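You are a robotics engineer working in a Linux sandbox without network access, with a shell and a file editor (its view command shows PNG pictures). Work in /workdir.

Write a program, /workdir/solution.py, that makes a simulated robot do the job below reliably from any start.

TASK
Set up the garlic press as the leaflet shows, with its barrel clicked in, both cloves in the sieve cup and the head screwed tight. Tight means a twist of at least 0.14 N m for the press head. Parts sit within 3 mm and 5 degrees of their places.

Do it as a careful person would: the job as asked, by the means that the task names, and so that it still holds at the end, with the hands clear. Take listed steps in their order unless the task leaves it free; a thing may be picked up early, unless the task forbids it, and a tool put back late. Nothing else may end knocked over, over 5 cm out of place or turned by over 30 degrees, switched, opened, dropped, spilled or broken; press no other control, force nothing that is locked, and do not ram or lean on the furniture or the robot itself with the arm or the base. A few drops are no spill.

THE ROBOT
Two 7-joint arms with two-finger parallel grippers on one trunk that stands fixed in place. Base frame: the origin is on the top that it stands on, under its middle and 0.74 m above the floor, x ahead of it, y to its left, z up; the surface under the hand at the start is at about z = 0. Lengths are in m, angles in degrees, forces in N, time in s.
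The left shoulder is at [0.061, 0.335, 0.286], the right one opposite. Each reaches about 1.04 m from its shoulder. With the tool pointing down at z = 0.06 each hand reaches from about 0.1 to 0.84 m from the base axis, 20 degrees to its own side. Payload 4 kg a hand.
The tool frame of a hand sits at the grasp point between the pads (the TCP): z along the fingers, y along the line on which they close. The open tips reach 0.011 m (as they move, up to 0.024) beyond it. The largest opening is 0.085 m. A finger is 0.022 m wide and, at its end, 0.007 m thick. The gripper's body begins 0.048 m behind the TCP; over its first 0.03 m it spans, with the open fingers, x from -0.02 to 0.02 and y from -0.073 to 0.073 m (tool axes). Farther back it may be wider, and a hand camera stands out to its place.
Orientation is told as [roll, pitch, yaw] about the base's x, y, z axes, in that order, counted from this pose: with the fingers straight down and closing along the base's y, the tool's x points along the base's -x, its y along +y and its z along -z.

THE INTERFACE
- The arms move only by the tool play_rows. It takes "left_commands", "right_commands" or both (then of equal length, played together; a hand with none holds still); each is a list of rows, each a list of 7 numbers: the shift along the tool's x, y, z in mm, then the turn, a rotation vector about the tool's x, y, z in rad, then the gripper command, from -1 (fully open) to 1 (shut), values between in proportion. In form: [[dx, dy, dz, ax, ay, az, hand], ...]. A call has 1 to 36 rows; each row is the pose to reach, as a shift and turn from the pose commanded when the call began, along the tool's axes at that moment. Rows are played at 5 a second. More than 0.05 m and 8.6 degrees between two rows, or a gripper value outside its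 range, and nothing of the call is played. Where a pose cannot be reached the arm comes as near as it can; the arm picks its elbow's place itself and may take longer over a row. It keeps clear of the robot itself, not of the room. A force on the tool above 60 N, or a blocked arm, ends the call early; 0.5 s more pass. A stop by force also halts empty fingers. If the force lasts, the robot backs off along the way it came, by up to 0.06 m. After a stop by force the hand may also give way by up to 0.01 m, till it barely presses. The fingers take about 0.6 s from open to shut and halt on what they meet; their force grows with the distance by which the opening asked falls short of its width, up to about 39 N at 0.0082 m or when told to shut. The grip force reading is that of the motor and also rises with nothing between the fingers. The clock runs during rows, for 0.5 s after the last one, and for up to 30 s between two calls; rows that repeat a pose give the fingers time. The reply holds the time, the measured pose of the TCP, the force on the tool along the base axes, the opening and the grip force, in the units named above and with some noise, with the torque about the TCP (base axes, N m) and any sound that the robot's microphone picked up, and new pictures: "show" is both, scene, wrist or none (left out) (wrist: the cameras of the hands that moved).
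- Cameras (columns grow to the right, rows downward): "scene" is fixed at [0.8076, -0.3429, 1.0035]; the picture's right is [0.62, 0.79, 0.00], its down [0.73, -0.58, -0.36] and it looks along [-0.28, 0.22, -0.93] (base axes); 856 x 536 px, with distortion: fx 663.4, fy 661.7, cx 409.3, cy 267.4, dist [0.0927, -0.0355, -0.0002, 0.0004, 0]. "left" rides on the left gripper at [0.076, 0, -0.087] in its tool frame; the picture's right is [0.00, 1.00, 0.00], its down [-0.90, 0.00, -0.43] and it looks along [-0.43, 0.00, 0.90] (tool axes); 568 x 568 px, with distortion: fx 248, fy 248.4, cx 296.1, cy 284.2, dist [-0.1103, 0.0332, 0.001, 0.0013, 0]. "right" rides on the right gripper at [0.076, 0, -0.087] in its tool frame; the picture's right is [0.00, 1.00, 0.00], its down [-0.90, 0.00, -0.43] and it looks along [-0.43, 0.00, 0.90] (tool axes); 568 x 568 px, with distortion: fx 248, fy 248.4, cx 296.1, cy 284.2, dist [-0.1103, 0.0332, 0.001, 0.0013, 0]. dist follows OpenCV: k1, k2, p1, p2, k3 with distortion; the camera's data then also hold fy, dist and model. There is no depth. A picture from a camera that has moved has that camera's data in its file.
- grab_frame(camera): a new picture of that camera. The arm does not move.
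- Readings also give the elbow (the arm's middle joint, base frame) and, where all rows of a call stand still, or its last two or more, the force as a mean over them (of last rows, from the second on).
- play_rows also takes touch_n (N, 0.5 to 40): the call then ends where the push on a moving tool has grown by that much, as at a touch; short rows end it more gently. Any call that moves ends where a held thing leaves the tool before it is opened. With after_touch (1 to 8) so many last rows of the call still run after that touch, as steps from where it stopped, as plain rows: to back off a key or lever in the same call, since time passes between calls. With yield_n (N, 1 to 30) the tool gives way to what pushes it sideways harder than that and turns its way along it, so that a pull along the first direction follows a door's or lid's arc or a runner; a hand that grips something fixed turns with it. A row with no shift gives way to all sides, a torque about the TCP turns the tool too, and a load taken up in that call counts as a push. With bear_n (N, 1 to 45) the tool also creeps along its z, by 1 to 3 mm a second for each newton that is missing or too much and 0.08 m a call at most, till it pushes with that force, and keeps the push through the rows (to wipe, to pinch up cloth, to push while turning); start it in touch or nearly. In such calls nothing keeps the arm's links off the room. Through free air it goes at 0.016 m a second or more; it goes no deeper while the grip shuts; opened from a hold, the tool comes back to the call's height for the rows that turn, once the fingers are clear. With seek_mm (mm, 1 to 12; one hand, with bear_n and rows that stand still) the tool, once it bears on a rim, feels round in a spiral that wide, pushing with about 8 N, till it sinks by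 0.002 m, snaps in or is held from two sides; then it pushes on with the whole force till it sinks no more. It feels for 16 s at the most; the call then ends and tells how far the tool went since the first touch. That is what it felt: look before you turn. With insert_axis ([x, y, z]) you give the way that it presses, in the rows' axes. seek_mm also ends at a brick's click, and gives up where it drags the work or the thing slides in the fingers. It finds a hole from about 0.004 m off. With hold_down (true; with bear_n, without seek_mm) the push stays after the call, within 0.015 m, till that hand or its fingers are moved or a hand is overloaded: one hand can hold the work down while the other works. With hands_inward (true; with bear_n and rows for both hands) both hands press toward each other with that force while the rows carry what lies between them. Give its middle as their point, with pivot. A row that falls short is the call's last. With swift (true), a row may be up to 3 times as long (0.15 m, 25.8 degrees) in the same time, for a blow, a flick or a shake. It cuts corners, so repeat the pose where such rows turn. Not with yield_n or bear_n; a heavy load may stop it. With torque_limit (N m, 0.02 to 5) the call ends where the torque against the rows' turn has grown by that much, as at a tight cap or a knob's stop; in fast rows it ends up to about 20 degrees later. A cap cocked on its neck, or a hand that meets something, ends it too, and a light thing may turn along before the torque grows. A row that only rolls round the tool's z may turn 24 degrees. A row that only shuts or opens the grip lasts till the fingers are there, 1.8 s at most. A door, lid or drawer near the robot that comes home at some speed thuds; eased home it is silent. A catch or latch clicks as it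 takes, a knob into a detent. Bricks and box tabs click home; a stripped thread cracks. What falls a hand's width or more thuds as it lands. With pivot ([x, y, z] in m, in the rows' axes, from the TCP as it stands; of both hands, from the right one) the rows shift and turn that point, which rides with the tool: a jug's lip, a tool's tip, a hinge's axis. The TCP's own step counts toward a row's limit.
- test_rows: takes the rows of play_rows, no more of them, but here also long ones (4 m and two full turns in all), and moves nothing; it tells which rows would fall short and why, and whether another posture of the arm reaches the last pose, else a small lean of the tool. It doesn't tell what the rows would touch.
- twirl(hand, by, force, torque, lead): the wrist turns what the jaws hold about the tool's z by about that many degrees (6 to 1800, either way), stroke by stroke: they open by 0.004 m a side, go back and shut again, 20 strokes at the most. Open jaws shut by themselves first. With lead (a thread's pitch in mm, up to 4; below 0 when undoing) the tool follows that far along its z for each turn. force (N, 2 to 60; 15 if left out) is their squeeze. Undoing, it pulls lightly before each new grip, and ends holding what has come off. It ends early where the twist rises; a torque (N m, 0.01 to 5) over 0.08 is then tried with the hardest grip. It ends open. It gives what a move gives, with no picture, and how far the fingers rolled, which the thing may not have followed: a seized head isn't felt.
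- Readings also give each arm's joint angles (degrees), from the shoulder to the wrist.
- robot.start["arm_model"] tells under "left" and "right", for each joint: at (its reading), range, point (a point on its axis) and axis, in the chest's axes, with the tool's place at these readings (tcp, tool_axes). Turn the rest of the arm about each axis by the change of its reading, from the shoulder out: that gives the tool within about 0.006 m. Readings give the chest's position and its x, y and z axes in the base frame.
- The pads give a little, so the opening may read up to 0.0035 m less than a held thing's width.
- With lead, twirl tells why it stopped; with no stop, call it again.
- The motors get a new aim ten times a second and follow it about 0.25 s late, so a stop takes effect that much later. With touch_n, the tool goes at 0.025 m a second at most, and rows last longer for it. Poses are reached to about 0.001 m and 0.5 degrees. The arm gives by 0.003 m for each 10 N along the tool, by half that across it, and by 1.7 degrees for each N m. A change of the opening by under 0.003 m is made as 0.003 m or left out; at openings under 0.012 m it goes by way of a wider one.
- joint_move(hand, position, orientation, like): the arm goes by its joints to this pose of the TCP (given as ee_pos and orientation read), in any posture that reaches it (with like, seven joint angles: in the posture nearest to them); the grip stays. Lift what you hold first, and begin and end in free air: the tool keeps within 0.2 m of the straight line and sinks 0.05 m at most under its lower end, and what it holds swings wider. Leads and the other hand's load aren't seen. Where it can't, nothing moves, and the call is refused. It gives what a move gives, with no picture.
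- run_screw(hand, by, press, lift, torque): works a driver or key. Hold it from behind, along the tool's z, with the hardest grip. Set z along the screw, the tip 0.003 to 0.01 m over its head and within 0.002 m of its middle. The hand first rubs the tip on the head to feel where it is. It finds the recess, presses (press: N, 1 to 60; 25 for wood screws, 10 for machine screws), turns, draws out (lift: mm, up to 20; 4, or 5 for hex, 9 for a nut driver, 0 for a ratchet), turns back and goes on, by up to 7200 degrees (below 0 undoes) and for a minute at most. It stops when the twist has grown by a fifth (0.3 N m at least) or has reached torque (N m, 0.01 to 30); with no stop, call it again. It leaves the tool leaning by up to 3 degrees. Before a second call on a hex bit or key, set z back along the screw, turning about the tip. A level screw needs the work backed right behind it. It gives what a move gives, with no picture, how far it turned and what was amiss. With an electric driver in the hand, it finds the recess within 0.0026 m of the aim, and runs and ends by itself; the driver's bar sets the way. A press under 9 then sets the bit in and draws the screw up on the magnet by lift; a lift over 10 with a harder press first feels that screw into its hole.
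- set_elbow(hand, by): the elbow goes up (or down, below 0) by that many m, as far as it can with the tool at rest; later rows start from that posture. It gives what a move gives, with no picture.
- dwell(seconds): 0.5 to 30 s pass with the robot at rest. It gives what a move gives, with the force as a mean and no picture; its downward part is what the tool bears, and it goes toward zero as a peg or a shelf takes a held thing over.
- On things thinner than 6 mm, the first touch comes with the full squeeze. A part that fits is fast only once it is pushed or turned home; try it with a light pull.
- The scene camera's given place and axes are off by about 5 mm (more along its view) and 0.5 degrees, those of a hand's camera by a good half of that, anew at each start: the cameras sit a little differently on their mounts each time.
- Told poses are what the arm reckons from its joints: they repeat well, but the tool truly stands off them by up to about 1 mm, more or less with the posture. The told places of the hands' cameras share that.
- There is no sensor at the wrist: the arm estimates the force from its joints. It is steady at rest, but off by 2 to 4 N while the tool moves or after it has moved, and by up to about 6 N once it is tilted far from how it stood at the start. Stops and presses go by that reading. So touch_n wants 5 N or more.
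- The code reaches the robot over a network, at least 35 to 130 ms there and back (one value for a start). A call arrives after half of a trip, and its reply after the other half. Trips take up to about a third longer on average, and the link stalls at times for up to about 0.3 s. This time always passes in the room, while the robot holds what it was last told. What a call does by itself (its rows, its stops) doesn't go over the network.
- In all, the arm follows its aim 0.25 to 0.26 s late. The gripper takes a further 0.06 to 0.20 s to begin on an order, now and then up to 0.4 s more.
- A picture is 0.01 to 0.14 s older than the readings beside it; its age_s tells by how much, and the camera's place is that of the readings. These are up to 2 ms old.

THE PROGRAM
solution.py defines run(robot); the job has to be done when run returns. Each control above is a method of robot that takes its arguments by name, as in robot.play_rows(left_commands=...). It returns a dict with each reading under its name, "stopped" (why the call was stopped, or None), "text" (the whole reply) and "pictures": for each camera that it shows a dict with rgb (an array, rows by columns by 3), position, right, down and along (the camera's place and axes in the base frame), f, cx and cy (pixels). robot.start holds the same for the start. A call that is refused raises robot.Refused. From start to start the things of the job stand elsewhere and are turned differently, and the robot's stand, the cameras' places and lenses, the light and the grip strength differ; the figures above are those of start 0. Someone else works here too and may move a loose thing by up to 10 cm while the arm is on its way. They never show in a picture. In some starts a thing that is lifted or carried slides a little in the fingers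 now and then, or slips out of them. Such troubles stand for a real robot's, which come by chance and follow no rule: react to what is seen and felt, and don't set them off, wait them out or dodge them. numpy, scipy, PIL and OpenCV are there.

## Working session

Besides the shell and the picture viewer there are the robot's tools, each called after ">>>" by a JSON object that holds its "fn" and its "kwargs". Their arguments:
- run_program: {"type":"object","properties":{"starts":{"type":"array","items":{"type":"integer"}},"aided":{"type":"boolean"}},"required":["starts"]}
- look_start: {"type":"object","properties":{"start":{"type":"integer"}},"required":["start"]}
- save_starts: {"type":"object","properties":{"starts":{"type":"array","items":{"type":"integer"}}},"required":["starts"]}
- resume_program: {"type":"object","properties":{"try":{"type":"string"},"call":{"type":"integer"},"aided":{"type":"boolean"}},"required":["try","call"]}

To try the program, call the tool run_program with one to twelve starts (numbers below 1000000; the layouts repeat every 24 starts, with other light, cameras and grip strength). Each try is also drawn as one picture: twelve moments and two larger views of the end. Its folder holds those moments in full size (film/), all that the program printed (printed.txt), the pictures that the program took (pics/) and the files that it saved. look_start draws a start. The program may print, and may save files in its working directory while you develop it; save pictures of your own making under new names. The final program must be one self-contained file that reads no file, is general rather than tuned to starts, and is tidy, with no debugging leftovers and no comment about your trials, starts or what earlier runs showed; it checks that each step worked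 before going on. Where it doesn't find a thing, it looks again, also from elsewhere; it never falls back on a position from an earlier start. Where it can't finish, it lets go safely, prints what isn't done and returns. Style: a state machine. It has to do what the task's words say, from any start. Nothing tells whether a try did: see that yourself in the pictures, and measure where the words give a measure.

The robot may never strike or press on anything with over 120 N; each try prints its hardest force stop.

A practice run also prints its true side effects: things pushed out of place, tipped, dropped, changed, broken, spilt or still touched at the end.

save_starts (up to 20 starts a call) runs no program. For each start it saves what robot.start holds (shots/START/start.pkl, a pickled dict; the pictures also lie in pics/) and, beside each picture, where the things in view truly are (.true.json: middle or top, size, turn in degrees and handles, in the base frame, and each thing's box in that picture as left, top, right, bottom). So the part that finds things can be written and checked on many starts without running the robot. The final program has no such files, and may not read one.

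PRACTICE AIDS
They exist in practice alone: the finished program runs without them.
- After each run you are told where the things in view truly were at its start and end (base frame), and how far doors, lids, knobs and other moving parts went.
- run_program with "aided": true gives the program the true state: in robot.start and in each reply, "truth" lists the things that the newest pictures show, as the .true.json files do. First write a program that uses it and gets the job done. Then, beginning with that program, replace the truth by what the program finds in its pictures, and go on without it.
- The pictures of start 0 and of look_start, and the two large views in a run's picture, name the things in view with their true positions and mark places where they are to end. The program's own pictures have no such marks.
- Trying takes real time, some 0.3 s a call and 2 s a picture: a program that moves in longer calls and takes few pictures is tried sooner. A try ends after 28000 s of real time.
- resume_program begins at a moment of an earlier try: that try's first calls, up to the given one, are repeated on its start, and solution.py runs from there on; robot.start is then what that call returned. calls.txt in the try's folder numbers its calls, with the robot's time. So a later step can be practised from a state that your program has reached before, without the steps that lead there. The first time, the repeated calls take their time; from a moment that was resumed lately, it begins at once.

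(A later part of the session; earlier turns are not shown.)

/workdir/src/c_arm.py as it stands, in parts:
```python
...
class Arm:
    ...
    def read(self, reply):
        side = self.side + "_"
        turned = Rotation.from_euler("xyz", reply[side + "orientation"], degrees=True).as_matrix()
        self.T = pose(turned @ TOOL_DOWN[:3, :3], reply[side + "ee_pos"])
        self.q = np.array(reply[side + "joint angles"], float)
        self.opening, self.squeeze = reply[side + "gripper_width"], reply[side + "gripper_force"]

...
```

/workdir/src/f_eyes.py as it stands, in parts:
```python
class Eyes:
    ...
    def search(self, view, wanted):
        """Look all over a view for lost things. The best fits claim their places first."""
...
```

```bash
cd /workdir && cat src/h_job.py
```

```text
# ----------------------------------------------------------------------------
# The job
# ----------------------------------------------------------------------------

State = Enum("State", "SURVEY NEXT SEARCH INSPECT PLAN APPROACH GRASP DRAG CARRY SET_DOWN FIT FASTEN RELEASE CHECK RECOVER FINISH DONE")

ORDER = ("catch cup", "yoke", "barrel", "sieve cup", "first clove", "second clove", "head")


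class Job:
    """Takes the parts to the stand in the leaflet's order. Each state's method returns the next state."""

    PATIENCE = 24       # plans and troubles with one part before it is given up
    THREAD = 720        # degrees from where the head's thread takes to where it is home

    def __init__(self, robot):
        self.robot = robot
        self.arms = [Arm(robot, side, self.listen) for side in ("left", "right")]
        self.room = Room(self.arms)
        self.eyes, self.planner = Eyes(robot, self.room), Planner(self.room)
        self.things, self.stand = self.room.things, self.room.things["stand"]
        self.arm = None         # the arm that is out; the other is parked
        self.part = self.pick = self.place = None
        self.clicked = self.tight = False
        self.turned = 0.0       # how far the head has been screwed on
        self.garlic = 0.0       # how much of it was last seen in the sieve cup
        self.effort, self.last_trouble = Counter(), None

    def run(self, state=State.SURVEY):
        while state is not State.DONE:
            try:
                state = getattr(self, state.name.lower())()
            except Trouble as trouble:
                state = self.after_trouble(state, trouble)
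        self.report()

    def after_trouble(self, state, trouble):
        part, self.last_trouble = self.part, trouble
        self.effort[part] += trouble.weight
        if self.arm:
            self.planner.failed.append(self.arm.goal)
        if isinstance(trouble, Dropped):
            self.arm.load, part.upset = None, True
            part.seated = np.linalg.norm((part.T - self.stand.T)[:2, 3]) < 0.05
            if not part.seated:
                self.room.put(part, part.shape.resting(pose(part.T[:3, :3]), part.middle()), 0.01)
                part.lost = True
        if state is State.FINISH:
            return State.DONE
        return State.RECOVER if self.effort[part] <= self.PATIENCE else State.FINISH

    def is_done(self, part):
        """Whether a part needs no more handling. Once the head is on, the barrel is pressed through it."""
        if part.kind == "barrel":
            return part.seated and (self.clicked or self.things["head"].seated)
        return part.seated and (part.kind != "head" or self.clicked and self.tight)

    def listen(self, text):
        for line in text.splitlines():
            if "heard" in line and ("snap" in line or "pop" in line):
                self.clicked = line.rfind("snap") > line.rfind("pop")

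    def report(self):
        left = [f"the {name} is not in place" for name in ORDER if not self.things[name].seated]
        left += ["the barrel is not clicked in"] * (not self.clicked) + ["the head is not tight"] * (not self.tight)
        print(f"Not done: {'; '.join(left)}. Last trouble: {self.last_trouble}" if left else "The garlic press is set up.")

    # -- getting about and looking ---------------------------------------------

    def use(self, arm):
        """Bring an arm out (None: neither), with the other one parked."""
        if self.arm and self.arm is not arm:
            self.room.park(self.arm)
        self.arm = arm

    def switching(self):
        """What it costs to go on with each arm."""
        return {arm: 1.0 * (arm is not self.arm) + 1.5 * (not arm.calibrated) for arm in self.arms}

    def look_at(self, point, distance, arms=None, **how):
        """Bring a hand's camera over a point and take a view."""
        choices = [(*self.planner.outlook(arm, point, distance, **how), arm) for arm in arms or self.arms]
        _, q, arm = min(choices, key=lambda choice: choice[0] + self.switching()[choice[2]])
        if q is None:
            raise Trouble("no camera can be brought there")
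        self.use(arm)
        self.room.travel(arm, q)
        return self.eyes.look(arm)

    def calibrate(self, arm):
        """Look at the stand from four sides, to learn how the arm's camera sits."""
        views, poses = [], []
        for distance in (0.3, 0.2, 0.26, 0.2):
            views.append(self.look_at(self.stand.T[:3, 3], distance, [arm], unlike=poses))
            poses.append(arm.T)
            if len(views) == 1 and self.stand not in self.eyes.update(views[0]):
                self.refute(self.stand)
        self.eyes.calibrate(arm, views)

    def refute(self, thing):
        thing.lost = True
        thing.ghosts.append(thing.T[:3, 3])
        raise Trouble(f"the {thing.name} isn't where it was seen")

    def outlooks(self, thing):
        """Views in which to look for a thing: of where it last was, of the whole scene, then of each part of the table."""
        last = next((t.middle() for t in (thing, self.stand) if t.T is not None), np.array([0.3, 0, 0]))
        places = [np.array([x, y, 0]) for x in (0.1, 0.35, 0.6, 0.85) for y in (-0.35, -0.1, 0.15, 0.35)]
        places.sort(key=lambda place: np.linalg.norm(place - last))
        for place in [last] * (thing.T is not None) + [None] + places:
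            if place is None:
                self.use(None)
                yield self.eyes.look()
            elif any(self.planner.outlook(arm, place, 0.33)[1] is not None for arm in self.arms):
                yield self.look_at(place, 0.33)

    # -- states ----------------------------------------------------------------

    def survey(self):
        """Raise and park both arms, and see where things are."""
        for arm in self.arms:
            arm.move(raised(arm.T, max(0.0, 0.36 - arm.T[2, 3])), pace=0.03)
        self.eyes.search(self.eyes.look(), [self.things["leaflet"]])
        for arm in self.arms:
            self.room.park(arm)
        self.eyes.search(self.eyes.look(), [thing for thing in self.things.values() if thing.lost])
        return State.NEXT

    def next(self):
        left = [self.things[name] for name in ORDER if not self.is_done(self.things[name])]
        if not left:
            return State.FINISH
        self.part = min((part for part in left if part.kind == left[0].kind), key=lambda part: (part.lost, self.effort[part]))
        if any(thing.lost for thing in (self.things["leaflet"], self.stand, self.part)):
            return State.SEARCH
        return State.PLAN if self.part.seated else State.INSPECT

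    def search(self):
        thing = next(thing for thing in (self.things["leaflet"], self.stand, self.part) if thing.lost)
        for view in self.outlooks(thing):
            self.eyes.update(view, thing)
            if thing.lost and thing is self.part and not thing.upset:
                thing.upset = True
                self.eyes.search(view, [thing])
                thing.upset = not thing.lost
            if not thing.lost:
                self.eyes.search(view, [t for t in self.room.loose() if t.lost])
                return State.NEXT
        thing.ghosts = []
        raise Trouble(f"the {thing.name} wasn't found", 9)

    def inspect(self):
        """Have a closer look at how the part rests, and at what stands round it."""
        part, point = self.part, self.part.middle()
        costs = {arm: self.planner.outlook(arm, point, 0.22, 15)[0] + extra for arm, extra in self.switching().items()}
        arm = min(costs, key=costs.get)
        if not arm.calibrated:
            self.calibrate(arm)
        if part not in self.eyes.update(self.look_at(point, 0.22, [arm], slant=15), part):
            self.refute(part)
        part.rest = lean(part.T)
        if part.upset and gap(part.T, self.seat(self.home()))[0] < 0.004 and part.kind != "head":
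            part.seated = True
            return State.CHECK
        if np.linalg.norm(part.middle() - point) > 0.04:
            raise Trouble(f"the {part.name} has moved")
        return State.PLAN

    def plan(self):
        self.effort[self.part] += 1
        if self.effort[self.part] > self.PATIENCE:
            return State.FINISH
        self.pick, self.place = self.planner.plan(self.part, self.switching())
        if self.pick is None:
            raise Trouble(f"there is no way to take the {self.part.name}", 2)
        if not self.pick.arm.calibrated:
            self.calibrate(self.pick.arm)
            return State.NEXT
        self.use(self.pick.arm)
        return State.APPROACH

    def approach(self):
        """Close in on the part, looking again till it is seen to stay where it is."""
        arm, part, pick = self.arm, self.part, self.pick
        planned = part.T
        self.room.travel(arm, pick.hover)
        arm.jaws(pick.grip.opening)
        for back in (Planner.APPROACH, 0.04, 0.04, 0.04):
            before = part.T
            arm.move(backed(part.T @ inv(pick.hold), back))
            if (self.stand if part.seated else part) not in self.eyes.update(self.eyes.look(arm)):
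                raise Trouble(f"the {part.name} isn't seen before the hand")
            distance, angle = gap(planned, part.T)
            way = between(arm.T, part.T @ inv(pick.hold), 5)
            if distance > 0.012 or angle > 12 or self.room.tool_gaps(way, tool_points(pick.grip.opening), (part,)).min() < -0.001:
                raise Trouble(f"the {part.name} or a neighbour has moved")
            if back < Planner.APPROACH and gap(before, part.T)[0] < 0.0015:
                return State.GRASP
        raise Trouble(f"the {part.name} doesn't stay put")

    def grasp(self):
        arm, part, grip = self.arm, self.part, self.pick.grip
        target = part.T @ inv(self.pick.hold)
        arm.move(backed(target, 0.028))
        if arm.move(target, touch_n=9) and gap(arm.T, target)[0] > 0.002:
            raise Trouble(f"the fingers met something before they reached the {part.name}")
        if not grip.width:
            return State.DRAG
        if part.kind == "clove":
            self.pinch()
        else:
            arm.jaws(0.0)
            if abs(arm.opening - grip.width + 0.0005) > 0.003:
                raise Trouble(f"the fingers didn't close on the {part.name} as they should")
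        part.upset = False
        off = untwist(inv(arm.T) @ target)
        arm.load, arm.hold = part, twist(off * [1, 0, 1, 0, 1, 0]) @ self.pick.hold
        if part.seated:
            return State.FASTEN
        arm.move(raised(arm.T, Planner.LIFT), pace=0.012)
        return State.CARRY

    def pinch(self):
        """Take a clove with the least squeeze that holds it."""
        arm = self.arm
        for opening in (0.0138, 0.012, 0.0104):
            arm.jaws(opening)
            if arm.squeeze > 1.2:
                return
            arm.jaws(opening + 0.004)
        raise Trouble("there is no clove between the fingers")

    def drag(self):
        """Draw the hooked part over the table."""
        self.arm.move(self.place.target @ inv(self.pick.hold), pace=0.01, touch_n=15)
        self.part.T = self.arm.T @ self.pick.hold
        return State.RELEASE

    def carry(self):
        self.room.travel(self.arm, self.place.hover)
        return State.FIT if self.place.seats else State.SET_DOWN

    def set_down(self):
        """Put the part on the table, to take it again with a better grip."""
        arm, part = self.arm, self.part
        view = self.eyes.look(arm)
        part.upset = not self.eyes.in_hand(view, arm)
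        self.eyes.update(view)
        target = part.shape.resting(pose(self.place.target[:3, :3]), apply(self.place.target, part.shape.middle[None])[0])
        if not arm.move(raised(target, 0.012) @ inv(arm.hold), touch_n=10):
            arm.move(raised(target, -0.002) @ inv(arm.hold), pace=0.004, touch_n=6)
        return State.RELEASE

    def fit(self):
        {"barrel": self.fit_barrel, "clove": self.line_up}.get(self.part.kind, self.fit_plain)()
        self.part.seated = True
        return State.FASTEN

    def fasten(self):
        if self.part.kind == "head" and not self.tight:
            self.screw()
        if self.part.kind in ("barrel", "head"):
            self.press_home()
        return State.RELEASE

    def release(self):
        arm, part = self.arm, self.part
        arm.load = None
        arm.jaws(self.pick.grip.opening)
        arm.move(backed(arm.T, 0.06))
        if part.seated:
            return State.CHECK
        self.room.put(part, settled(part.shape, part.T), 0.008)
        part.rest = lean(part.T)
        return State.NEXT

    def check(self):
        """See that the part sits where it should; in doubt, look from other sides too."""
        arm, part, poses = self.arm, self.part, []
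        self.room.put(part, self.seat(self.home()), 0.0)
        arm.jaws(WIDE)
        for _ in range(3):
            view = self.look_at(part.middle(), 0.2, [arm], slant=0 if part.kind == "clove" else 22, unlike=poses)
            poses.append(arm.T)
            if self.stand not in self.eyes.update(view):
                raise Trouble("the stand isn't seen under the hand")
            if part.kind != "clove" and self.eyes.is_in_place(view, part):
                return State.NEXT
            if part.kind == "clove" and self.eyes.garlic(view) > self.garlic + 0.06:
                self.garlic = self.eyes.garlic(view)
                return State.NEXT
        part.seated, part.lost, part.upset, self.turned, self.tight = False, True, True, 0.0, False
        raise Trouble(f"the {part.name} doesn't sit where it should")

    def recover(self):
        """After a trouble: put down what is held, or back off with empty fingers."""
        arm = self.arm
        if arm is None:
            return State.NEXT if self.part else State.SURVEY
        if arm.load and self.part.seated:
            return State.RELEASE
        if arm.load:
            arm.move(raised(arm.T, 0.03))
            pick = self.pick._replace(hold=arm.hold, hover=arm.q)
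            self.place = self.planner.upright(self.part, pick) or self.planner.lying(self.part, pick)
            if self.place is None:
                raise Trouble(f"there is no room to put the {self.part.name} down")
            return State.CARRY
        if arm.opening > arm.asked + 0.003:
            arm.jaws(arm.opening + 0.012)
        for _ in range(3):
            if self.room.tool_gaps(arm.T[None], tool_points(arm.opening))[0] < 0.04:
                arm.move(backed(arm.T, 0.03))
        arm.jaws(WIDE)
        return State.CHECK if self.part and self.part.seated and not self.stand.lost else State.NEXT

    def finish(self):
        """Leave the hands empty and clear."""
        arm = self.arm
        if arm and arm.load:
            arm.move(raised(arm.T, -apply(arm.load.T, arm.load.shape.points)[:, 2].min()), touch_n=6)
            arm.load = None
            arm.jaws(self.pick.grip.opening)
            arm.move(backed(arm.T, 0.06))
        self.use(None)
        return State.DONE

    # -- putting the parts in ----------------------------------------------------

    def seat(self, height):
        """The part's pose at a height on the axis of what takes it, turned about as it is now."""
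        below = {"barrel": "yoke", "sieve cup": "barrel", "clove": "barrel", "head": "barrel"}.get(self.part.kind, "stand")
        base = self.things[below]
        top = apply(inv(self.stand.T) @ base.T, base.shape.high[None] * UP)[0]
        spin = heading((inv(self.stand.T) @ self.part.T)[:3, 0])
        spin -= wrap(spin, 180) if self.part.kind == "yoke" or self.part.kind == "head" and not self.part.seated else 0
        return self.stand.T @ shift(top[0], top[1], height) @ turn(2, spin)

    def home(self):
        """The height at which the part should sit by now."""
        seat = SEATS[self.part.kind]
        return seat.home + (self.part.kind == "head") * (seat.release - seat.home) * max(0, 1 - self.turned / self.THREAD)

    def line_up(self):
        """Bring the held part down to just over its seat, going by pictures of both."""
        arm, seat = self.arm, SEATS[self.part.kind]
        for rise in (0.014, 0.004):
            view = self.eyes.look(arm)
            if not self.eyes.in_hand(view, arm):
                raise Trouble(f"the {self.part.name} isn't seen in the fingers")
            if self.stand not in self.eyes.update(view):
                raise Trouble("the stand isn't seen under the hand")
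            if np.linalg.norm((self.seat(0) - self.part.T)[:2, 3]) > 0.015:
                raise Trouble("the stand has moved")
            arm.move(self.seat(seat.entry + rise) @ inv(arm.hold), pace=0.01)

    def height(self):
        return (inv(self.stand.T) @ self.part.T)[2, 3]

    def lower(self, height, force):
        """Lower the held part till it is at a height or meets that force. Returns its height."""
        self.arm.move(self.seat(height) @ inv(self.arm.hold), pace=0.004, touch_n=force)
        return self.height()

    def enter(self, aim, enough):
        """Lower the held part into its seat toward a height, till it gets at least as low as `enough`."""
        arm = self.arm
        for attempt in range(3):
            self.line_up()
            if self.lower(aim, 8) < enough:
                return
            if attempt:
                arm.stay(2, bear_n=10, seek_mm=3, insert_axis=(-arm.T[2, :3]).tolist())
                if self.lower(aim, 8) < enough:
                    return
            arm.move(raised(arm.T, SEATS[self.part.kind].entry + 0.025 - self.height()))
        raise Trouble(f"the {self.part.name} won't go in")

    def fit_plain(self):
        seat = SEATS[self.part.kind]
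        self.enter(seat.release - 0.002 * (seat.release - seat.home < 0.005), seat.release + 0.003)

    def spin(self, degrees, pace=8.0, **feel):
        """Turn the hand clockwise about the part's axis. Returns the angle that it went, and
        whether a twist stopped it."""
        arm, before = self.arm, self.arm.T
        axis = shift(*self.part.T[:3, 3]) @ turn(2, heading(self.part.T[:3, 0]))
        tool = inv(arm.hold) if arm.load else inv(axis) @ arm.T
        way = axis @ turn(2, -np.linspace(0, degrees, 2 + int(abs(degrees) / pace))[1:]) @ tool
        stopped = arm.play([*way, way[-1]], **feel)
        return degrees / 2 + wrap(heading(before[:3, 0]) - heading(arm.T[:3, 0]) - degrees / 2), stopped

    def fit_barrel(self):
        """Turn the barrel on the yoke, pressing lightly, till its hexagon drops in."""
        arm, shoulder = self.arm, 0.070
        self.enter(shoulder - 0.007, shoulder + 0.004)
        step = math.copysign(11, -arm.chain.wound(arm.q))
        for aside in [(0, 0), *ring(0.001, 5)]:
            for _ in range(6):
                if self.height() < shoulder - 0.004:
                    self.lower(SEATS["barrel"].home, 15)
                    return
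                self.spin(step, pace=1.5, bear_n=7)
            step = -step
            arm.move(shift(*aside, 0.003) @ self.seat(shoulder) @ inv(arm.hold))
        raise Trouble("the barrel's hexagon doesn't drop in")

    def press_home(self):
        """Press down, ever harder, till the barrel is heard to click."""
        arm = self.arm
        for force in (32, 45):
            if not self.clicked:
                arm.stay(6, bear_n=force)
        if not self.clicked:
            arm.move(raised(arm.T, -0.015), pace=0.002, touch_n=40)
        if not self.clicked:
            raise Trouble("the barrel doesn't click in")

    def screw(self):
        """Screw the head down. Toward the thread's end it goes by short strokes, till its handle
        is seen to stay behind the fingers as they slip round it. A stroke that the twist has
        stopped doesn't count: the hand then springs back and takes the head along."""
        arm, stalls = self.arm, 0
        while self.turned < 2 * self.THREAD and stalls < 3:
            stroke = 15 if stalls else np.clip(self.THREAD - 45 - self.turned, 15, 180)
            if arm.chain.wound(arm.q) > (55 if stroke > 40 else 115):
                self.regrip()
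            elif stalls:
                self.regrip(0)
            stroke, handle = min(stroke, 135 - arm.chain.wound(arm.q)), heading(arm.hold[:3, 0])
            went, stopped = self.spin(stroke, 8 if stroke > 15 else 3, bear_n=8, torque_limit=0.6 if stroke > 15 else 1.3)
            if not self.eyes.in_hand(self.eyes.look(arm), arm, twisted=True):
                raise Trouble("the head isn't seen in the fingers")
            behind = abs(wrap(heading(arm.hold[:3, 0]) - handle, 180))
            self.turned += went - behind
            stalls = stalls + 1 if behind > 7 or stopped else 0
            if behind > 7 and not stopped and self.turned > self.THREAD - 90:
                self.tight = True
                return
        raise Trouble("the head jams on its thread" if stalls else "the head's thread doesn't take", 3)

    def regrip(self, back=180):
        """Let go of the head, turn the wrist back over its handle and take it again, square to the handle."""
        arm, head = self.arm, self.part
        arm.load, head.T = None, self.seat(self.home())
        arm.jaws(WIDE)
        arm.move(raised(arm.T, 0.018))
        self.spin(-back)
        target = min(head.T @ turn(2, BOTH_WAYS) @ self.pick.grip.at, key=lambda T: gap(arm.T, T)[1])
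        arm.move(target, touch_n=9)
        arm.jaws(0.0)
        arm.load, arm.hold = head, inv(arm.T) @ head.T


def run(robot):
    Job(robot).run()
```

>>> {"fn": "run_program", "kwargs": {"starts": [11,20,10,2], "aided": true}}

```text
start 11: the program ran to its end; ended at 593 s after 312 calls; force stops 0; side effects: none; picture: runs/031_start11/film.png
truly, at the start (base frame, m): press stand middle [0.55, -0.236, 0.044], turned -81.0 degrees; steel catch cup middle [0.342, -0.003, 0.016], turned 19.0 degrees; press yoke middle [0.898, -0.05, 0.005], turned 75.0 degrees; steel sieve cup middle [0.784, -0.253, 0.022], turned -116.0 degrees; plump garlic clove middle [0.307, -0.18, 0.011], turned 21.0 degrees; plump garlic clove middle [0.34, -0.163, 0.011], turned 36.0 degrees; brass barrel middle [0.602, -0.005, 0.029], turned -89.0 degrees; press head middle [0.706, -0.105, 0.027], turned 168.0 degrees; leaflet middle [0.537, 0.209, 0.133], turned 16.0 degrees; white saucer middle [0.325, -0.171, 0.008], turned 28.0 degrees
truly, at the end (base frame, m): press stand middle [0.55, -0.236, 0.044], turned -81.0 degrees; steel catch cup middle [0.55, -0.236, 0.031], turned -35.0 degrees; press yoke middle [0.55, -0.236, 0.075], turned 98.0 degrees; plump garlic clove middle [0.559, -0.239, 0.072], turned -9.0 degrees; brass barrel middle [0.55, -0.236, 0.087], turned -83.0 degrees; press head middle [0.55, -0.236, 0.14], turned 95.0 degrees
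25:approach: the catch cup or a neighbour has moved
The garlic press is set up.
calls 312 robot 593s cpu 117s wall 690s

start 20: the program ran to its end; ended at 467 s after 269 calls; force stops 0; side effects: none; picture: runs/031_start20/film.png
truly, at the start (base frame, m): press stand middle [0.581, -0.199, 0.044], turned -85.0 degrees; steel catch cup middle [0.259, -0.044, 0.016], turned 0.0 degrees; press yoke middle [0.768, -0.155, 0.005], turned 98.0 degrees; steel sieve cup middle [0.808, -0.302, 0.022], turned 9.0 degrees; plump garlic clove middle [0.345, -0.21, 0.011], turned -38.0 degrees; plump garlic clove middle [0.377, -0.23, 0.011], turned -22.0 degrees; brass barrel middle [0.532, 0.039, 0.029], turned 72.0 degrees; press head middle [0.858, -0.012, 0.027], turned 161.0 degrees; leaflet middle [0.58, 0.198, 0.133], turned -1.0 degrees; white saucer middle [0.362, -0.221, 0.008], turned -31.0 degrees
truly, at the end (base frame, m): press stand middle [0.581, -0.199, 0.044], turned -85.0 degrees; steel catch cup middle [0.581, -0.199, 0.031], turned -24.0 degrees; press yoke middle [0.581, -0.199, 0.075], turned 95.0 degrees; steel sieve cup middle [0.581, -0.2, 0.083], turned 30.0 degrees; plump garlic clove middle [0.585, -0.203, 0.071], turned -61.0 degrees; plump garlic clove middle [0.573, -0.195, 0.071], turned 127.0 degrees; brass barrel middle [0.581, -0.199, 0.087], turned 93.0 degrees; press head middle [0.581, -0.199, 0.14], turned 94.0 degrees
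85:approach: the barrel or a neighbour has moved
The garlic press is set up.
calls 269 robot 467s cpu 86s wall 571s

start 10: the program ran to its end; ended at 486 s after 260 calls; force stops 0; side effects: none; picture: runs/031_start10/film.png
truly, at the start (base frame, m): press stand middle [0.135, 0.008, 0.044], turned -82.0 degrees; steel catch cup middle [0.283, 0.081, 0.016], turned -130.0 degrees; press yoke middle [0.36, -0.102, 0.005], turned 86.0 degrees; steel sieve cup middle [0.362, -0.329, 0.022], turned 155.0 degrees; plump garlic clove middle [0.216, 0.28, 0.011], turned -65.0 degrees; plump garlic clove middle [0.236, 0.248, 0.011], turned -49.0 degrees; brass barrel middle [0.286, -0.239, 0.029], turned -99.0 degrees; press head middle [0.075, -0.149, 0.027], turned 66.0 degrees; leaflet middle [0.548, 0.005, 0.133], turned -85.0 degrees; white saucer middle [0.226, 0.262, 0.008], turned -58.0 degrees
truly, at the end (base frame, m): press stand middle [0.213, -0.037, 0.044], turned -78.0 degrees; press yoke middle [0.213, -0.038, 0.075], turned 102.0 degrees; brass barrel middle [0.213, -0.038, 0.087], turned -80.0 degrees; press head middle [0.213, -0.038, 0.14], turned -80.0 degrees
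172:approach: the head doesn't stay put
The garlic press is set up.
calls 260 robot 486s cpu 113s wall 611s

start 2: the program ran to its end; ended at 677 s after 310 calls; force stops 0; side effects: none; picture: runs/031_start2/film.png
truly, at the start (base frame, m): press stand middle [0.195, -0.042, 0.044], turned 104.0 degrees; steel catch cup middle [0.265, 0.144, 0.016], turned -180.0 degrees; press yoke middle [0.33, -0.304, 0.005], turned -22.0 degrees; steel sieve cup middle [0.104, -0.245, 0.022], turned -38.0 degrees; plump garlic clove middle [0.184, 0.279, 0.011], turned -96.0 degrees; plump garlic clove middle [0.184, 0.241, 0.011], turned -80.0 degrees; brass barrel middle [0.022, -0.16, 0.029], turned 32.0 degrees; press head middle [0.153, -0.449, 0.027], turned -164.0 degrees; leaflet middle [0.514, 0.024, 0.133], turned -77.0 degrees; white saucer middle [0.183, 0.258, 0.008], turned -89.0 degrees
truly, at the end (base frame, m): press stand middle [0.195, -0.042, 0.044], turned 104.0 degrees; press yoke middle [0.195, -0.042, 0.075], turned -76.0 degrees; brass barrel middle [0.195, -0.042, 0.087], turned 102.0 degrees; press head middle [0.195, -0.042, 0.14], turned 102.0 degrees
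195:inspect: the head isn't where it was seen
224:grasp: the fingers met something before they reached the head
The garlic press is set up.
calls 310 robot 677s cpu 187s wall 815s
```

```bash
cd /workdir && cat dev/lg.sh; cat dev/devtail.py; ls runs/031_start11; tail -60 runs/031_start11/log.txt | cut -c1-200
```

```text
#!/bin/bash
# lg.sh run from to [regex to drop]
f=$(ls -d /workdir/runs/$(printf %03d ${1%%_*})_start$( [[ $1 == *_* ]] && echo ${1##*_} || echo '*' ) | head -1)/log.txt
awk -v a=$2 -v b=$3 '{n=substr($0,2,index($0,"]")-2); split(n,x," "); if (x[1]+0>=a && x[1]+0<=b) print}' $f | grep -vE "${4:-XXXX}" | sed -E 's/^\[ *([0-9]+) +[0-9.]+\] +/\1 /; s/, /,/g; s/ true tilt/ tt/' | cut -c1-210


# ======== development only ========
import pickle as _pickle, time as _time, traceback as _tb
_LOG = open("log.txt", "w")
_CALLS = []
_S = dict(n=0, t=0.0, job=None, truth={})
np.set_printoptions(precision=4, suppress=True, linewidth=200)
def _log(*a):
    print(f"[{_S['n']:3d} {_S['t']:6.1f}]", *a, file=_LOG, flush=True)
def _p(T):
    return f"({1000*T[0,3]:.1f},{1000*T[1,3]:.1f},{1000*T[2,3]:.1f}) lean{lean(T):.1f} yaw{heading(T[:3,0] if lean(T) < 45 else T[:3,2]):.1f}"
_NAMES={'press stand':'stand','steel catch cup':'catch cup','press yoke':'yoke','steel sieve cup':'sieve cup','brass barrel':'barrel','press head':'head','leaflet':'leaflet','white saucer':'saucer','plump garlic clove':'clove'}
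def _err(thing, T=None):
    T = thing.T if T is None else T
    c = apply(T, thing.shape.middle[None])[0]
    ts = [t for t in _S['truth'] if _NAMES.get(t['name']) == thing.kind]
    if not ts: return ''
    t = min(ts, key=lambda t: np.linalg.norm(c - t['centre']))
    return f"  ERR{np.round(1000*(c-t['centre']),1)} true tilt{t['tilt']} yaw{t['yaw']}"
class _Robot:
    def __init__(s, robot):
        s.r, s.start, s.Refused = robot, _RESUME['start'] if _RESUME else robot.start, robot.Refused
        _CALLS.append(('start', {}, s.strip(s.start)))
    def strip(s, r):
        r = dict(r); r['pictures'] = {k: {a: b for a, b in v.items() if a != 'rgb'} for k, v in r.get('pictures', {}).items()}
        return r
    def __getattr__(s, name):
        def f(**kw):
            try: r = getattr(s.r, name)(**kw)
            except s.Refused as e:
                _CALLS.append((name, kw, str(e))); _log('   REFUSED', name, e); raise
            _S['n'] += 1; _S['t'] = r.get('t', _S['t']); _CALLS.append((name, kw, s.strip(r)))
            if name == 'grab_frame':
                _S['truth'] = r.get('truth', []); _log('   pic', kw['camera'])
            else:
                side = kw.get('hand') or ('left' if 'left_commands' in kw else 'right')
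                more = {k: v for k, v in kw.items() if k not in ('left_commands', 'right_commands', 'hand', 'position', 'orientation', 'like')}
                heard = [l for l in r['text'].splitlines() if 'heard' in l or 'out of reach' in l or name == 'twirl' and not l.startswith(('left', 'right', 'chest', 't:'))]
                _log('   ', name[:5], side[0], len(kw.get(side + '_commands', [])), more or '', np.round(np.array(r[side + '_ee_pos']) * 1000, 1).tolist(), r[side + '_orientation'], 'F', r[side + '_force'], 'Mz', r[side + '_moment'][2],
                     'w', r[side + '_gripper_width'], r[side + '_gripper_force'], 'q7', r[side + '_joint angles'][6], (r['stopped'] or '')[:60], *heard)
            return r
        return f
def _wrap(cls, name, after=None, before=None):
    old = getattr(cls, name)
    def f(self, *a, **k):
        b = before(self, *a, **k) if before else None
        r = old(self, *a, **k)
        try:
            if after: after(self, r, b, *a, **k)
        except Exception as e: _log('LOGERR', name, repr(e))
        return r
    setattr(cls, name, f)
_SNAPS = []
_RESUME = None
def _freeze(job, state):
    def plain(x):
        if isinstance(x, Arm): return ('@arm', x.side)
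        if isinstance(x, Thing): return ('@thing', x.name)
        if isinstance(x, tuple) and hasattr(x, '_fields'): return ('@nt', type(x).__name__, [plain(v) for v in x])
        if isinstance(x, Counter): return ('@counter', [(plain(k), v) for k, v in x.items()])
        if isinstance(x, Exception): return str(x)
        if isinstance(x, list): return [plain(v) for v in x]
        return x
    def fields(o, skip): return {k: plain(v) for k, v in o.__dict__.items() if k not in skip}
    return (_S['n'], state, _pickle.dumps(dict(
        job=fields(job, ('robot', 'arms', 'room', 'eyes', 'planner', 'things', 'stand')), planner=fields(job.planner, ('room',)),
        arms=[fields(a, ('robot', 'ear', 'chain')) for a in job.arms], things={k: fields(t, ('shape',)) for k, t in job.things.items()})))
def _thaw(job, blob):
    d = _pickle.loads(blob)
    def live(x):
        if isinstance(x, tuple) and x and isinstance(x[0], str):
            if x[0] == '@arm': return next(a for a in job.arms if a.side == x[1])
            if x[0] == '@thing': return job.things[x[1]]
            if x[0] == '@nt': return globals()[x[1]](*[live(v) for v in x[2]])
            if x[0] == '@counter': return Counter({live(k): v for k, v in x[1]})
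        return [live(v) for v in x] if isinstance(x, list) else x
    for o, f in [(job, d['job']), (job.planner, d['planner']), *zip(job.arms, d['arms']), *((job.things[k], f) for k, f in d['things'].items())]:
        o.__dict__.update({k: live(v) for k, v in f.items()})
def _state(name):
    old = getattr(Job, name)
    def f(self):
        _log('STATE', name.upper(), self.part.name if self.part else ''); _SNAPS.append(_freeze(self, name))
        try: return old(self)
        except Trouble as t:
            _log('TROUBLE', name, repr(t)); print(f"{_S['n']}:{name}: {t}"); raise
    setattr(Job, name, f)
for _s in State:
    if _s is not State.DONE: _state(_s.name.lower())
_old_fit = fit
def fit(views, parts, T, *a, **k):
    r = _old_fit(views, parts, T, *a, **k); _S['fit'] = r[0]; _S.setdefault('fits', []).append(r[0])
    if len(views) > 1: _S['multi'] = r[0]
    return r
def _f(f): return f"m{f.match:.2f} s{f.seen:.2f} M{f.merit:.1f}"
def _clear(*a, **k): _S['fits'] = []
_wrap(Eyes, 'follow', lambda s, r, b, v, t: _S['fits'] and (r is False or t is _S['job'].part or t.kind == 'stand') and _log('      follow', t.name, r, _f(_S['fit']), _p(_S['fit'].T), f'd{1000*t.doubt:.1f}', _err(t, _S['fit'].T)), _clear)
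_wrap(Eyes, 'search', lambda s, r, b, v, w, *a: [_log('      search', t.name, 'LOST' if t.lost else ''.join(_f(f) for f in _S['fits'] if f.T is t.T) + ' ' + _p(t.T) + _err(t)) for t in w], _clear)
_wrap(Eyes, 'in_hand', lambda s, r, b, v, arm, **k: _S['fits'] and _log('      in_hand', r, _f(max(_S['fits'][:-1], key=lambda f: f.merit)), _f(_S['fits'][-1]), 'vs nominal', np.round(untwist(arm.hold @ inv(_S['job'].pick.hold)) * [1000, 1000, 1000, 57.3, 57.3, 57.3], 1), _p(arm.load.T), _err(arm.load)), _clear)
_wrap(Eyes, 'calibrate', lambda s, r, b, arm, v: _log('      calibrated', np.round(untwist(inv(b) @ arm.mount) * [1000, 1000, 1000, 57.3, 57.3, 57.3], 2), _f(_S['multi'])), lambda s, arm, v: (_clear(), arm.mount)[1])
_wrap(Eyes, 'garlic', lambda s, r, b, v: _log('      garlic', round(float(r), 3)))
_wrap(Eyes, 'is_in_place', lambda s, r, b, v, t: _log('      measure', t.name, [_f(f) + ' ' + _p(inv(t.T) @ f.T) for f in _S['fits']], _err(t)), _clear)
_wrap(Planner, 'plan', lambda s, r, b, part, e: r[1] and _log('      plan', r[0].arm.side, f"w{1000*r[0].grip.width:.0f} a{180-lean(r[0].grip.at):.0f} tilt{180-lean(part.T@inv(r[0].hold)):.0f} c{r[0].cost:.1f}+{r[1].cost:.1f}", 'SEAT' if r[1].seats else 'STAGE', _p(r[1].target)))
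_LOOKS = {}
def _snap(eyes, view, b, arm=None):
    _LOOKS[_S['n']] = dict(order=len(_LOOKS), side=arm.side if arm else 'scene', T=view.T.copy(), error=view.error, truth=_S['truth'],
        arms=[dict(T=a.T, q=a.q, opening=a.opening, mount=a.mount, calibrated=a.calibrated, load=a.load and a.load.name, hold=a.hold) for a in eyes.room.arms],
        things={k: dict(T=t.T, doubt=t.doubt, lost=t.lost, seated=t.seated) for k, t in eyes.room.things.items()})
_wrap(Eyes, 'look', _snap)
def run(robot):
    t0 = _time.process_time(); w0 = _time.time()
    try:
        job = _S['job'] = Job(_Robot(robot))
        if _RESUME:
            _S['n'] = _RESUME['n']; _thaw(job, _RESUME['blob']); _CALLS.extend([None] * _S['n'])
            if 'experiment' in globals(): experiment(job)
            else: job.run(State[_RESUME['state'].upper()])
        else: job.run()
    except Exception:
        _log(_tb.format_exc()); print(_tb.format_exc()[-500:])
    finally:
        _pickle.dump(_CALLS, open('calls.pkl', 'wb')); _pickle.dump(_LOOKS, open('looks.pkl', 'wb')); _pickle.dump(_SNAPS, open('snaps.pkl', 'wb'))
        print(f"calls {_S['n']} robot {_S['t']:.0f}s cpu {_time.process_time()-t0:.0f}s wall {_time.time()-w0:.0f}s")
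calls.pkl
calls.txt
film
film.png
log.txt
looks.pkl
pics
printed.txt
snaps.pkl
solution.py
[268  497.1]       follow stand True m0.80 s0.58 M5.0 (550.5,-236.9,0.0) lean0.0 yaw98.8 d1.1   ERR[ 0.5 -0.9  0. ] true tilt0 yaw-81.0
[269  499.3]     play_ r 2  [550.3, -237.3, 145.9] [-0.1, -0.2, 98.6] F [-2.7, 0.9, -0.9] Mz 0.05 w 0.0541 39.6 q7 -91.0 
[270  500.9]     play_ r 5 {'touch_n': 8} [550.6, -236.8, 134.3] [0.0, -0.2, 99.1] F [-3.0, -0.4, 4.0] Mz 0.17 w 0.0541 39.6 q7 -90.5 
[270  500.9] STATE FASTEN head
[271  502.9]     play_ r 3  [550.6, -236.8, 134.3] [0.0, -0.2, 99.1] F [-1.8, 0.0, 0.1] Mz 0.18 w 0.0849 0.1 q7 -90.5 
[272  503.8]     play_ r 2  [550.0, -237.0, 150.3] [0.0, -0.2, 99.1] F [0.1, -0.7, -0.3] Mz -0.01 w 0.0849 0.0 q7 -90.4 
[273  509.2]     play_ r 24  [551.6, -236.2, 149.4] [0.1, -0.7, -81.1] F [1.0, -1.7, 1.8] Mz 0.03 w 0.0849 0.0 q7 61.1 
[274  510.6]     play_ r 2 {'touch_n': 9} [550.6, -237.3, 134.1] [0.1, 0.3, -80.7] F [-2.1, -0.2, 0.7] Mz 0.03 w 0.0849 0.1 q7 61.5 
[275  512.2]     play_ r 3  [550.6, -237.2, 134.4] [0.1, 0.3, -80.7] F [-2.3, -0.1, 0.8] Mz 0.05 w 0.0541 40.0 q7 61.5 
[276  517.5]     play_ r 24 {'bear_n': 8, 'torque_limit': 0.6} [550.2, -236.4, 133.9] [0.1, 0.4, 99.5] F [-3.0, -1.0, 8.0] Mz 0.05 w 0.0541 40.0 q7 -88.2 
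[277  517.5]    pic right
[277  517.5]       in_hand True m0.80 s0.71 M3.3 m0.76 s0.70 M3.0 vs nominal [   0.7   -0.1    0.4    0.5    0.2 -179.9] (550.4,-237.1,108.3) lean0.1 yaw99.4   ERR[ 0.4 -1.   0.3] true tilt0 yaw-81.0
[278  520.7]     play_ r 3  [550.2, -236.4, 133.8] [0.1, 0.4, 99.5] F [-0.5, -0.3, 0.8] Mz 0.02 w 0.0849 0.1 q7 -88.2 
[279  521.7]     play_ r 2  [549.7, -236.5, 147.7] [0.1, 0.4, 99.5] F [-0.7, 0.1, 1.6] Mz 0.09 w 0.0849 0.1 q7 -88.3 
[280  527.1]     play_ r 24  [551.0, -237.7, 148.1] [-0.2, 0.3, -80.4] F [-3.2, -0.3, 0.1] Mz 0.1 w 0.0849 0.0 q7 65.5 
[281  528.5]     play_ r 2 {'touch_n': 9} [550.9, -236.5, 132.9] [0.3, 0.1, -80.9] F [-2.3, -1.3, 1.2] Mz 0.06 w 0.0849 0.1 q7 64.0 
[282  530.0]     play_ r 3  [550.5, -236.6, 133.2] [0.2, 0.1, -80.9] F [-2.5, -1.0, 0.7] Mz 0.03 w 0.0536 39.7 q7 64.0 
[283  535.4]     play_ r 24 {'bear_n': 8, 'torque_limit': 0.6} [550.6, -237.1, 132.2] [0.3, 0.1, 99.1] F [-3.2, 0.1, 10.3] Mz 0.08 w 0.0536 39.2 q7 -85.5 
[284  535.4]    pic right
[284  535.4]       in_hand True m0.83 s0.70 M3.4 m0.83 s0.70 M3.4 vs nominal [-0.  -0.  -0.   0.2 -0.1 -0.3] (550.6,-237.1,107.0) lean0.1 yaw-80.6   ERR[ 0.6 -1.1  0. ] true tilt0 yaw99.0
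[285  538.2]     play_ r 3  [550.5, -237.0, 132.2] [0.3, 0.1, 99.1] F [-0.4, 0.8, 3.0] Mz 0.04 w 0.0849 0.1 q7 -85.5 
[286  539.4]     play_ r 2  [551.2, -237.3, 146.4] [0.3, 0.1, 99.1] F [-1.0, 0.9, 0.4] Mz -0.02 w 0.0849 0.2 q7 -85.6 
[287  544.7]     play_ r 24  [550.0, -237.1, 146.3] [0.3, 0.0, -80.9] F [-0.9, 2.5, 1.4] Mz 0.09 w 0.0849 0.2 q7 66.8 
[288  546.0]     play_ r 2 {'touch_n': 9} [549.5, -236.9, 132.6] [-0.1, 0.1, -80.6] F [-1.1, 0.3, 0.1] Mz 0.09 w 0.0849 0.2 q7 66.6 
[289  547.7]     play_ r 3  [550.1, -236.6, 133.0] [-0.1, 0.1, -80.6] F [-1.5, 0.1, 2.3] Mz 0.05 w 0.0541 39.7 q7 66.6 
[290  553.1]     play_ r 24 {'bear_n': 8, 'torque_limit': 0.6} [550.2, -236.8, 132.2] [0.0, 0.2, 99.7] F [-4.4, 1.7, 7.1] Mz -0.01 w 0.0541 39.6 q7 -83.1 
[291  553.1]    pic right
[291  553.1]       in_hand True m0.81 s0.71 M3.3 m0.79 s0.68 M3.0 vs nominal [  0.   -0.1   1.   -0.2   0.2 179.5] (550.2,-236.9,106.0) lean0.1 yaw100.3   ERR[ 0.3 -0.8  0. ] true tilt0 yaw-80.0
[292  556.1]     play_ r 3  [550.1, -236.8, 132.1] [-0.2, 0.2, 99.7] F [-1.1, 1.8, 0.0] Mz 0.03 w 0.0849 0.1 q7 -83.1 
[293  557.1]     play_ r 2  [550.5, -237.5, 147.1] [-0.2, 0.2, 99.6] F [-2.1, 0.8, 0.0] Mz 0.0 w 0.0849 0.0 q7 -83.3 
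[294  562.5]     play_ r 24  [550.2, -237.0, 146.8] [0.0, 0.1, -80.7] F [0.5, 0.7, 0.9] Mz -0.05 w 0.0849 0.1 q7 69.6 
[295  563.9]     play_ r 2 {'touch_n': 9} [550.3, -236.3, 131.2] [-0.1, 0.1, -79.9] F [0.1, -0.6, 0.4] Mz 0.03 w 0.0849 0.0 q7 69.6 
[296  565.4]     play_ r 3  [550.2, -236.3, 131.4] [-0.1, 0.1, -79.9] F [-0.3, 0.2, 0.1] Mz 0.04 w 0.0541 39.5 q7 69.6 
[297  569.8]     play_ r 19 {'bear_n': 8, 'torque_limit': 0.6} [551.2, -237.2, 131.0] [0.2, -0.2, 144.4] F [-7.3, 1.4, 9.2] Mz 0.08 w 0.0541 39.6 q7 -43.4 
[298  569.8]    pic right
[298  569.8]       in_hand True m0.81 s0.70 M3.2 m0.79 s0.67 M3.0 vs nominal [-0.6 -0.1  0.4 -0.1 -0.1  0. ] (550.6,-236.8,105.4) lean0.4 yaw-35.6   ERR[-0.1 -0.8  0.4] true tilt0 yaw144.0
[299  572.9]     play_ r 7 {'bear_n': 8, 'torque_limit': 1.3} [550.8, -237.3, 130.9] [-0.1, 0.2, 129.2] F [-4.5, 2.9, 7.4] Mz 0.07 w 0.0541 39.5 q7 -56.1 
[300  572.9]    pic right
[300  572.9]       in_hand True m0.84 s0.70 M3.4 m0.83 s0.69 M3.3 vs nominal [-0.4 -0.1  0.4 -0.1 -0.1  0.8] (550.7,-237.0,105.2) lean0.1 yaw-51.6   ERR[ 0.6 -0.9  0.2] true tilt0 yaw129.0
[301  575.9]     play_ r 7 {'bear_n': 8, 'torque_limit': 1.3} [550.8, -237.4, 130.8] [-0.1, 0.0, 114.7] F [-4.4, 0.3, 7.2] Mz 0.17 w 0.0541 39.5 q7 -68.1 
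[302  575.9]    pic right
[302  575.9]       in_hand True m0.84 s0.70 M3.4 m0.84 s0.70 M3.4 vs nominal [-0.4 -0.2  0.4 -0.1 -0.1  0.8] (550.8,-236.9,105.2) lean0.1 yaw-66.1   ERR[ 0.8 -1.   0.2] true tilt0 yaw114.0
[303  579.1]     play_ r 7 {'bear_n': 8, 'torque_limit': 1.3} [550.4, -237.3, 130.7] [-0.1, 0.2, 99.3] F [-6.6, -0.4, 7.7] Mz 0.04 w 0.0541 39.9 q7 -81.1 
[304  579.1]    pic right
[304  579.1]       in_hand True m0.82 s0.70 M3.3 m0.82 s0.70 M3.3 vs nominal [-0.2 -0.2  0.4 -0.1 -0.1  0.3] (550.5,-237.1,105.1) lean0.1 yaw-81.0   ERR[ 0.5 -1.   0.1] true tilt0 yaw99.0
[305  582.6]     play_ r 7 {'bear_n': 8, 'torque_limit': 1.3} [550.1, -237.3, 129.2] [-0.3, 0.0, 85.1] F [-5.4, -1.0, 8.5] Mz 0.6 w 0.0541 39.7 q7 -92.8 
[306  582.6]    pic right
[306  582.6]       in_hand True m0.78 s0.68 M3.0 m0.54 s0.70 M1.7 vs nominal [ -0.5  -0.1  -0.2  -0.1  -0.1 -10.9] (550.3,-236.8,104.2) lean0.2 yaw-84.0   ERR[ 0.2 -0.8 -0.8] true tilt0 yaw95.0
[306  582.6] STATE RELEASE head
[307  585.4]     play_ r 3  [550.1, -237.3, 129.2] [-0.3, -0.1, 85.2] F [-1.2, 0.3, 1.1] Mz 0.15 w 0.0704 0.1 q7 -92.6 
[308  586.8]     play_ r 4  [550.6, -237.1, 185.5] [-0.4, -0.1, 84.2] F [-2.2, 0.5, -0.5] Mz -0.07 w 0.0704 0.0 q7 -95.1 
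[308  586.8] STATE CHECK head
[309  588.2]     play_ r 3  [550.5, -237.1, 185.4] [-0.4, -0.1, 84.2] F [-2.1, 0.5, -0.6] Mz -0.07 w 0.0851 0.0 q7 -95.1 
[310  590.0]     joint r 0  [549.4, -222.0, 254.1] [-0.2, -9.9, 89.8] F [-0.6, 0.3, -0.2] Mz -0.17 w 0.0851 0.2 q7 -92.7 
[311  590.0]    pic right
[311  590.0]       follow stand True m0.78 s1.00 M7.3 (550.4,-236.7,0.0) lean0.0 yaw98.8 d1.4   ERR[ 0.4 -0.7  0. ] true tilt0 yaw-81.0
[311  590.0]       measure head ['m0.81 s1.00 M4.9 (-0.3,-0.1,0.0) lean0.0 yaw-1.2']   ERR[ 0.4 -0.7  0. ] true tilt0 yaw95.0
[311  590.0] STATE NEXT head
[311  590.0] STATE FINISH head
[312  593.4]     joint r 0  [296.9, -328.6, 604.0] [-20.0, -1.1, 87.7] F [-0.6, -0.5, -1.6] Mz 0.06 w 0.0851 0.1 q7 -92.1 
```

View /workdir/runs/031_start11/film.png

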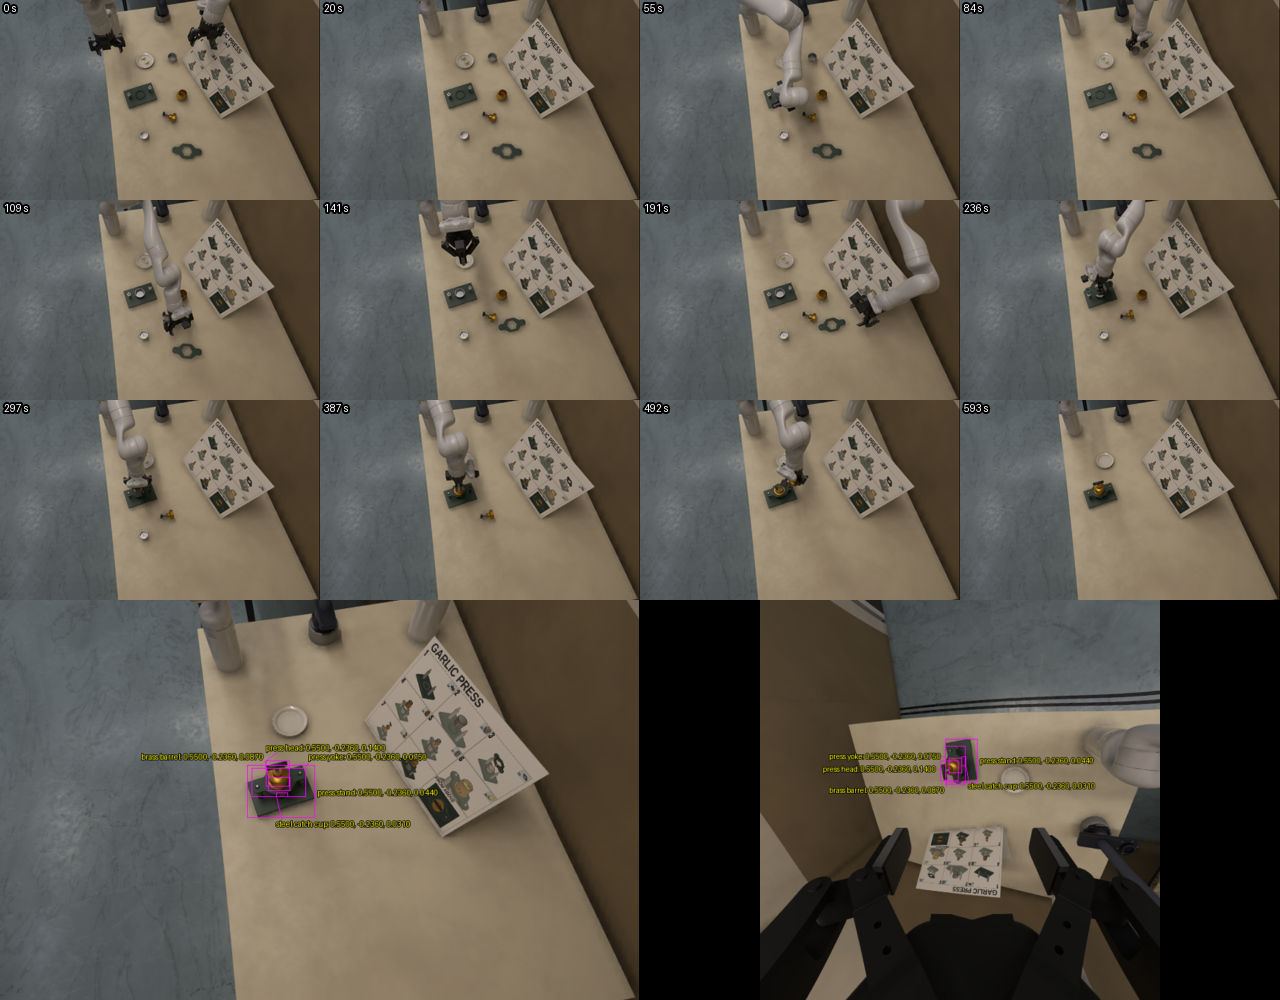

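```bash
cd /workdir && cat > dev/tight.py <<'E'
import sys, pickle, glob, re
for d in sorted(glob.glob(f'runs/{int(sys.argv[1]):03d}_start*')):
    L = open(d + '/log.txt').read().splitlines()
    i = max([k for k, l in enumerate(L) if 'STATE FASTEN head' in l] or [len(L)])
    out = []
    for l in L[i:]:
        if 'torque_limit' in l:
            m = re.search(r"\] \[[-\d.]+, [-\d.]+, ([-\d.]+)\] F.*Mz ([-\d.]+).*q7 \S+ ?(.*)", l); out.append(f"hand{m[1]} Mz{m[2]} {m[3][:14]}")
        elif 'in_hand' in l or 'measure' in l:
            m = re.search(r"true tilt\S+ yaw(\S+)", l)
            v = re.search(r"vs nominal \[.* (\S+) *\]", l.split('] (')[0] + ']')
            out.append(('  ' if 'in_hand' in l else 'CHECK ') + (f"true{m[1]}" if m else '') + (f" rel{v[1]}" if v else '') + ' |')
        elif 'heard' in l or 'TROUBLE' in l: out.append(l[-40:])
    print(d, ' '.join(out[-int(sys.argv[2]) if len(sys.argv) > 2 else -9:]))
E
python dev/tight.py 31; grep -c heard runs/031*/log.txt; grep -h heard runs/031*/log.txt | sed -E 's/.*(heard.*)/\1/' | sort | uniq -c
```

```text
runs/031_start10 hand-50.2 Mz0.13    true-51.0 rel-179.8 | hand114.4 Mz0.16    true-66.0 rel-0. | hand100.0 Mz0.29    true-80.0 rel0. | hand85.4 Mz0.55    true-81.0 rel-13.9 | CHECK true-80.0 |
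runs/031_start11 hand129.2 Mz0.07    true129.0 rel0.8 | hand114.7 Mz0.17    true114.0 rel0.8 | hand99.3 Mz0.04    true99.0 rel0.3 | hand85.1 Mz0.6    true95.0 rel-10.9 | CHECK true95.0 |
runs/031_start2 hand-50.7 Mz-0.13    true129.0 rel179.8 | hand114.7 Mz-0.01    true114.0 rel0.4 | hand100.9 Mz0.7    true102.0 rel-0.9 | hand85.1 Mz0.15    true102.0 rel-18.1 | CHECK true102.0 |
runs/031_start20 hand125.0 Mz0.1    true125.0 rel0. | hand110.0 Mz0.12    true110.0 rel0.1 | hand95.3 Mz0.35    true95.0 rel-0.1 | hand80.7 Mz0.5    true94.0 rel-13.8 | CHECK true94.0 |
runs/031_start10/log.txt:1
runs/031_start11/log.txt:1
runs/031_start2/log.txt:1
runs/031_start20/log.txt:1
      4 heard: snap
```

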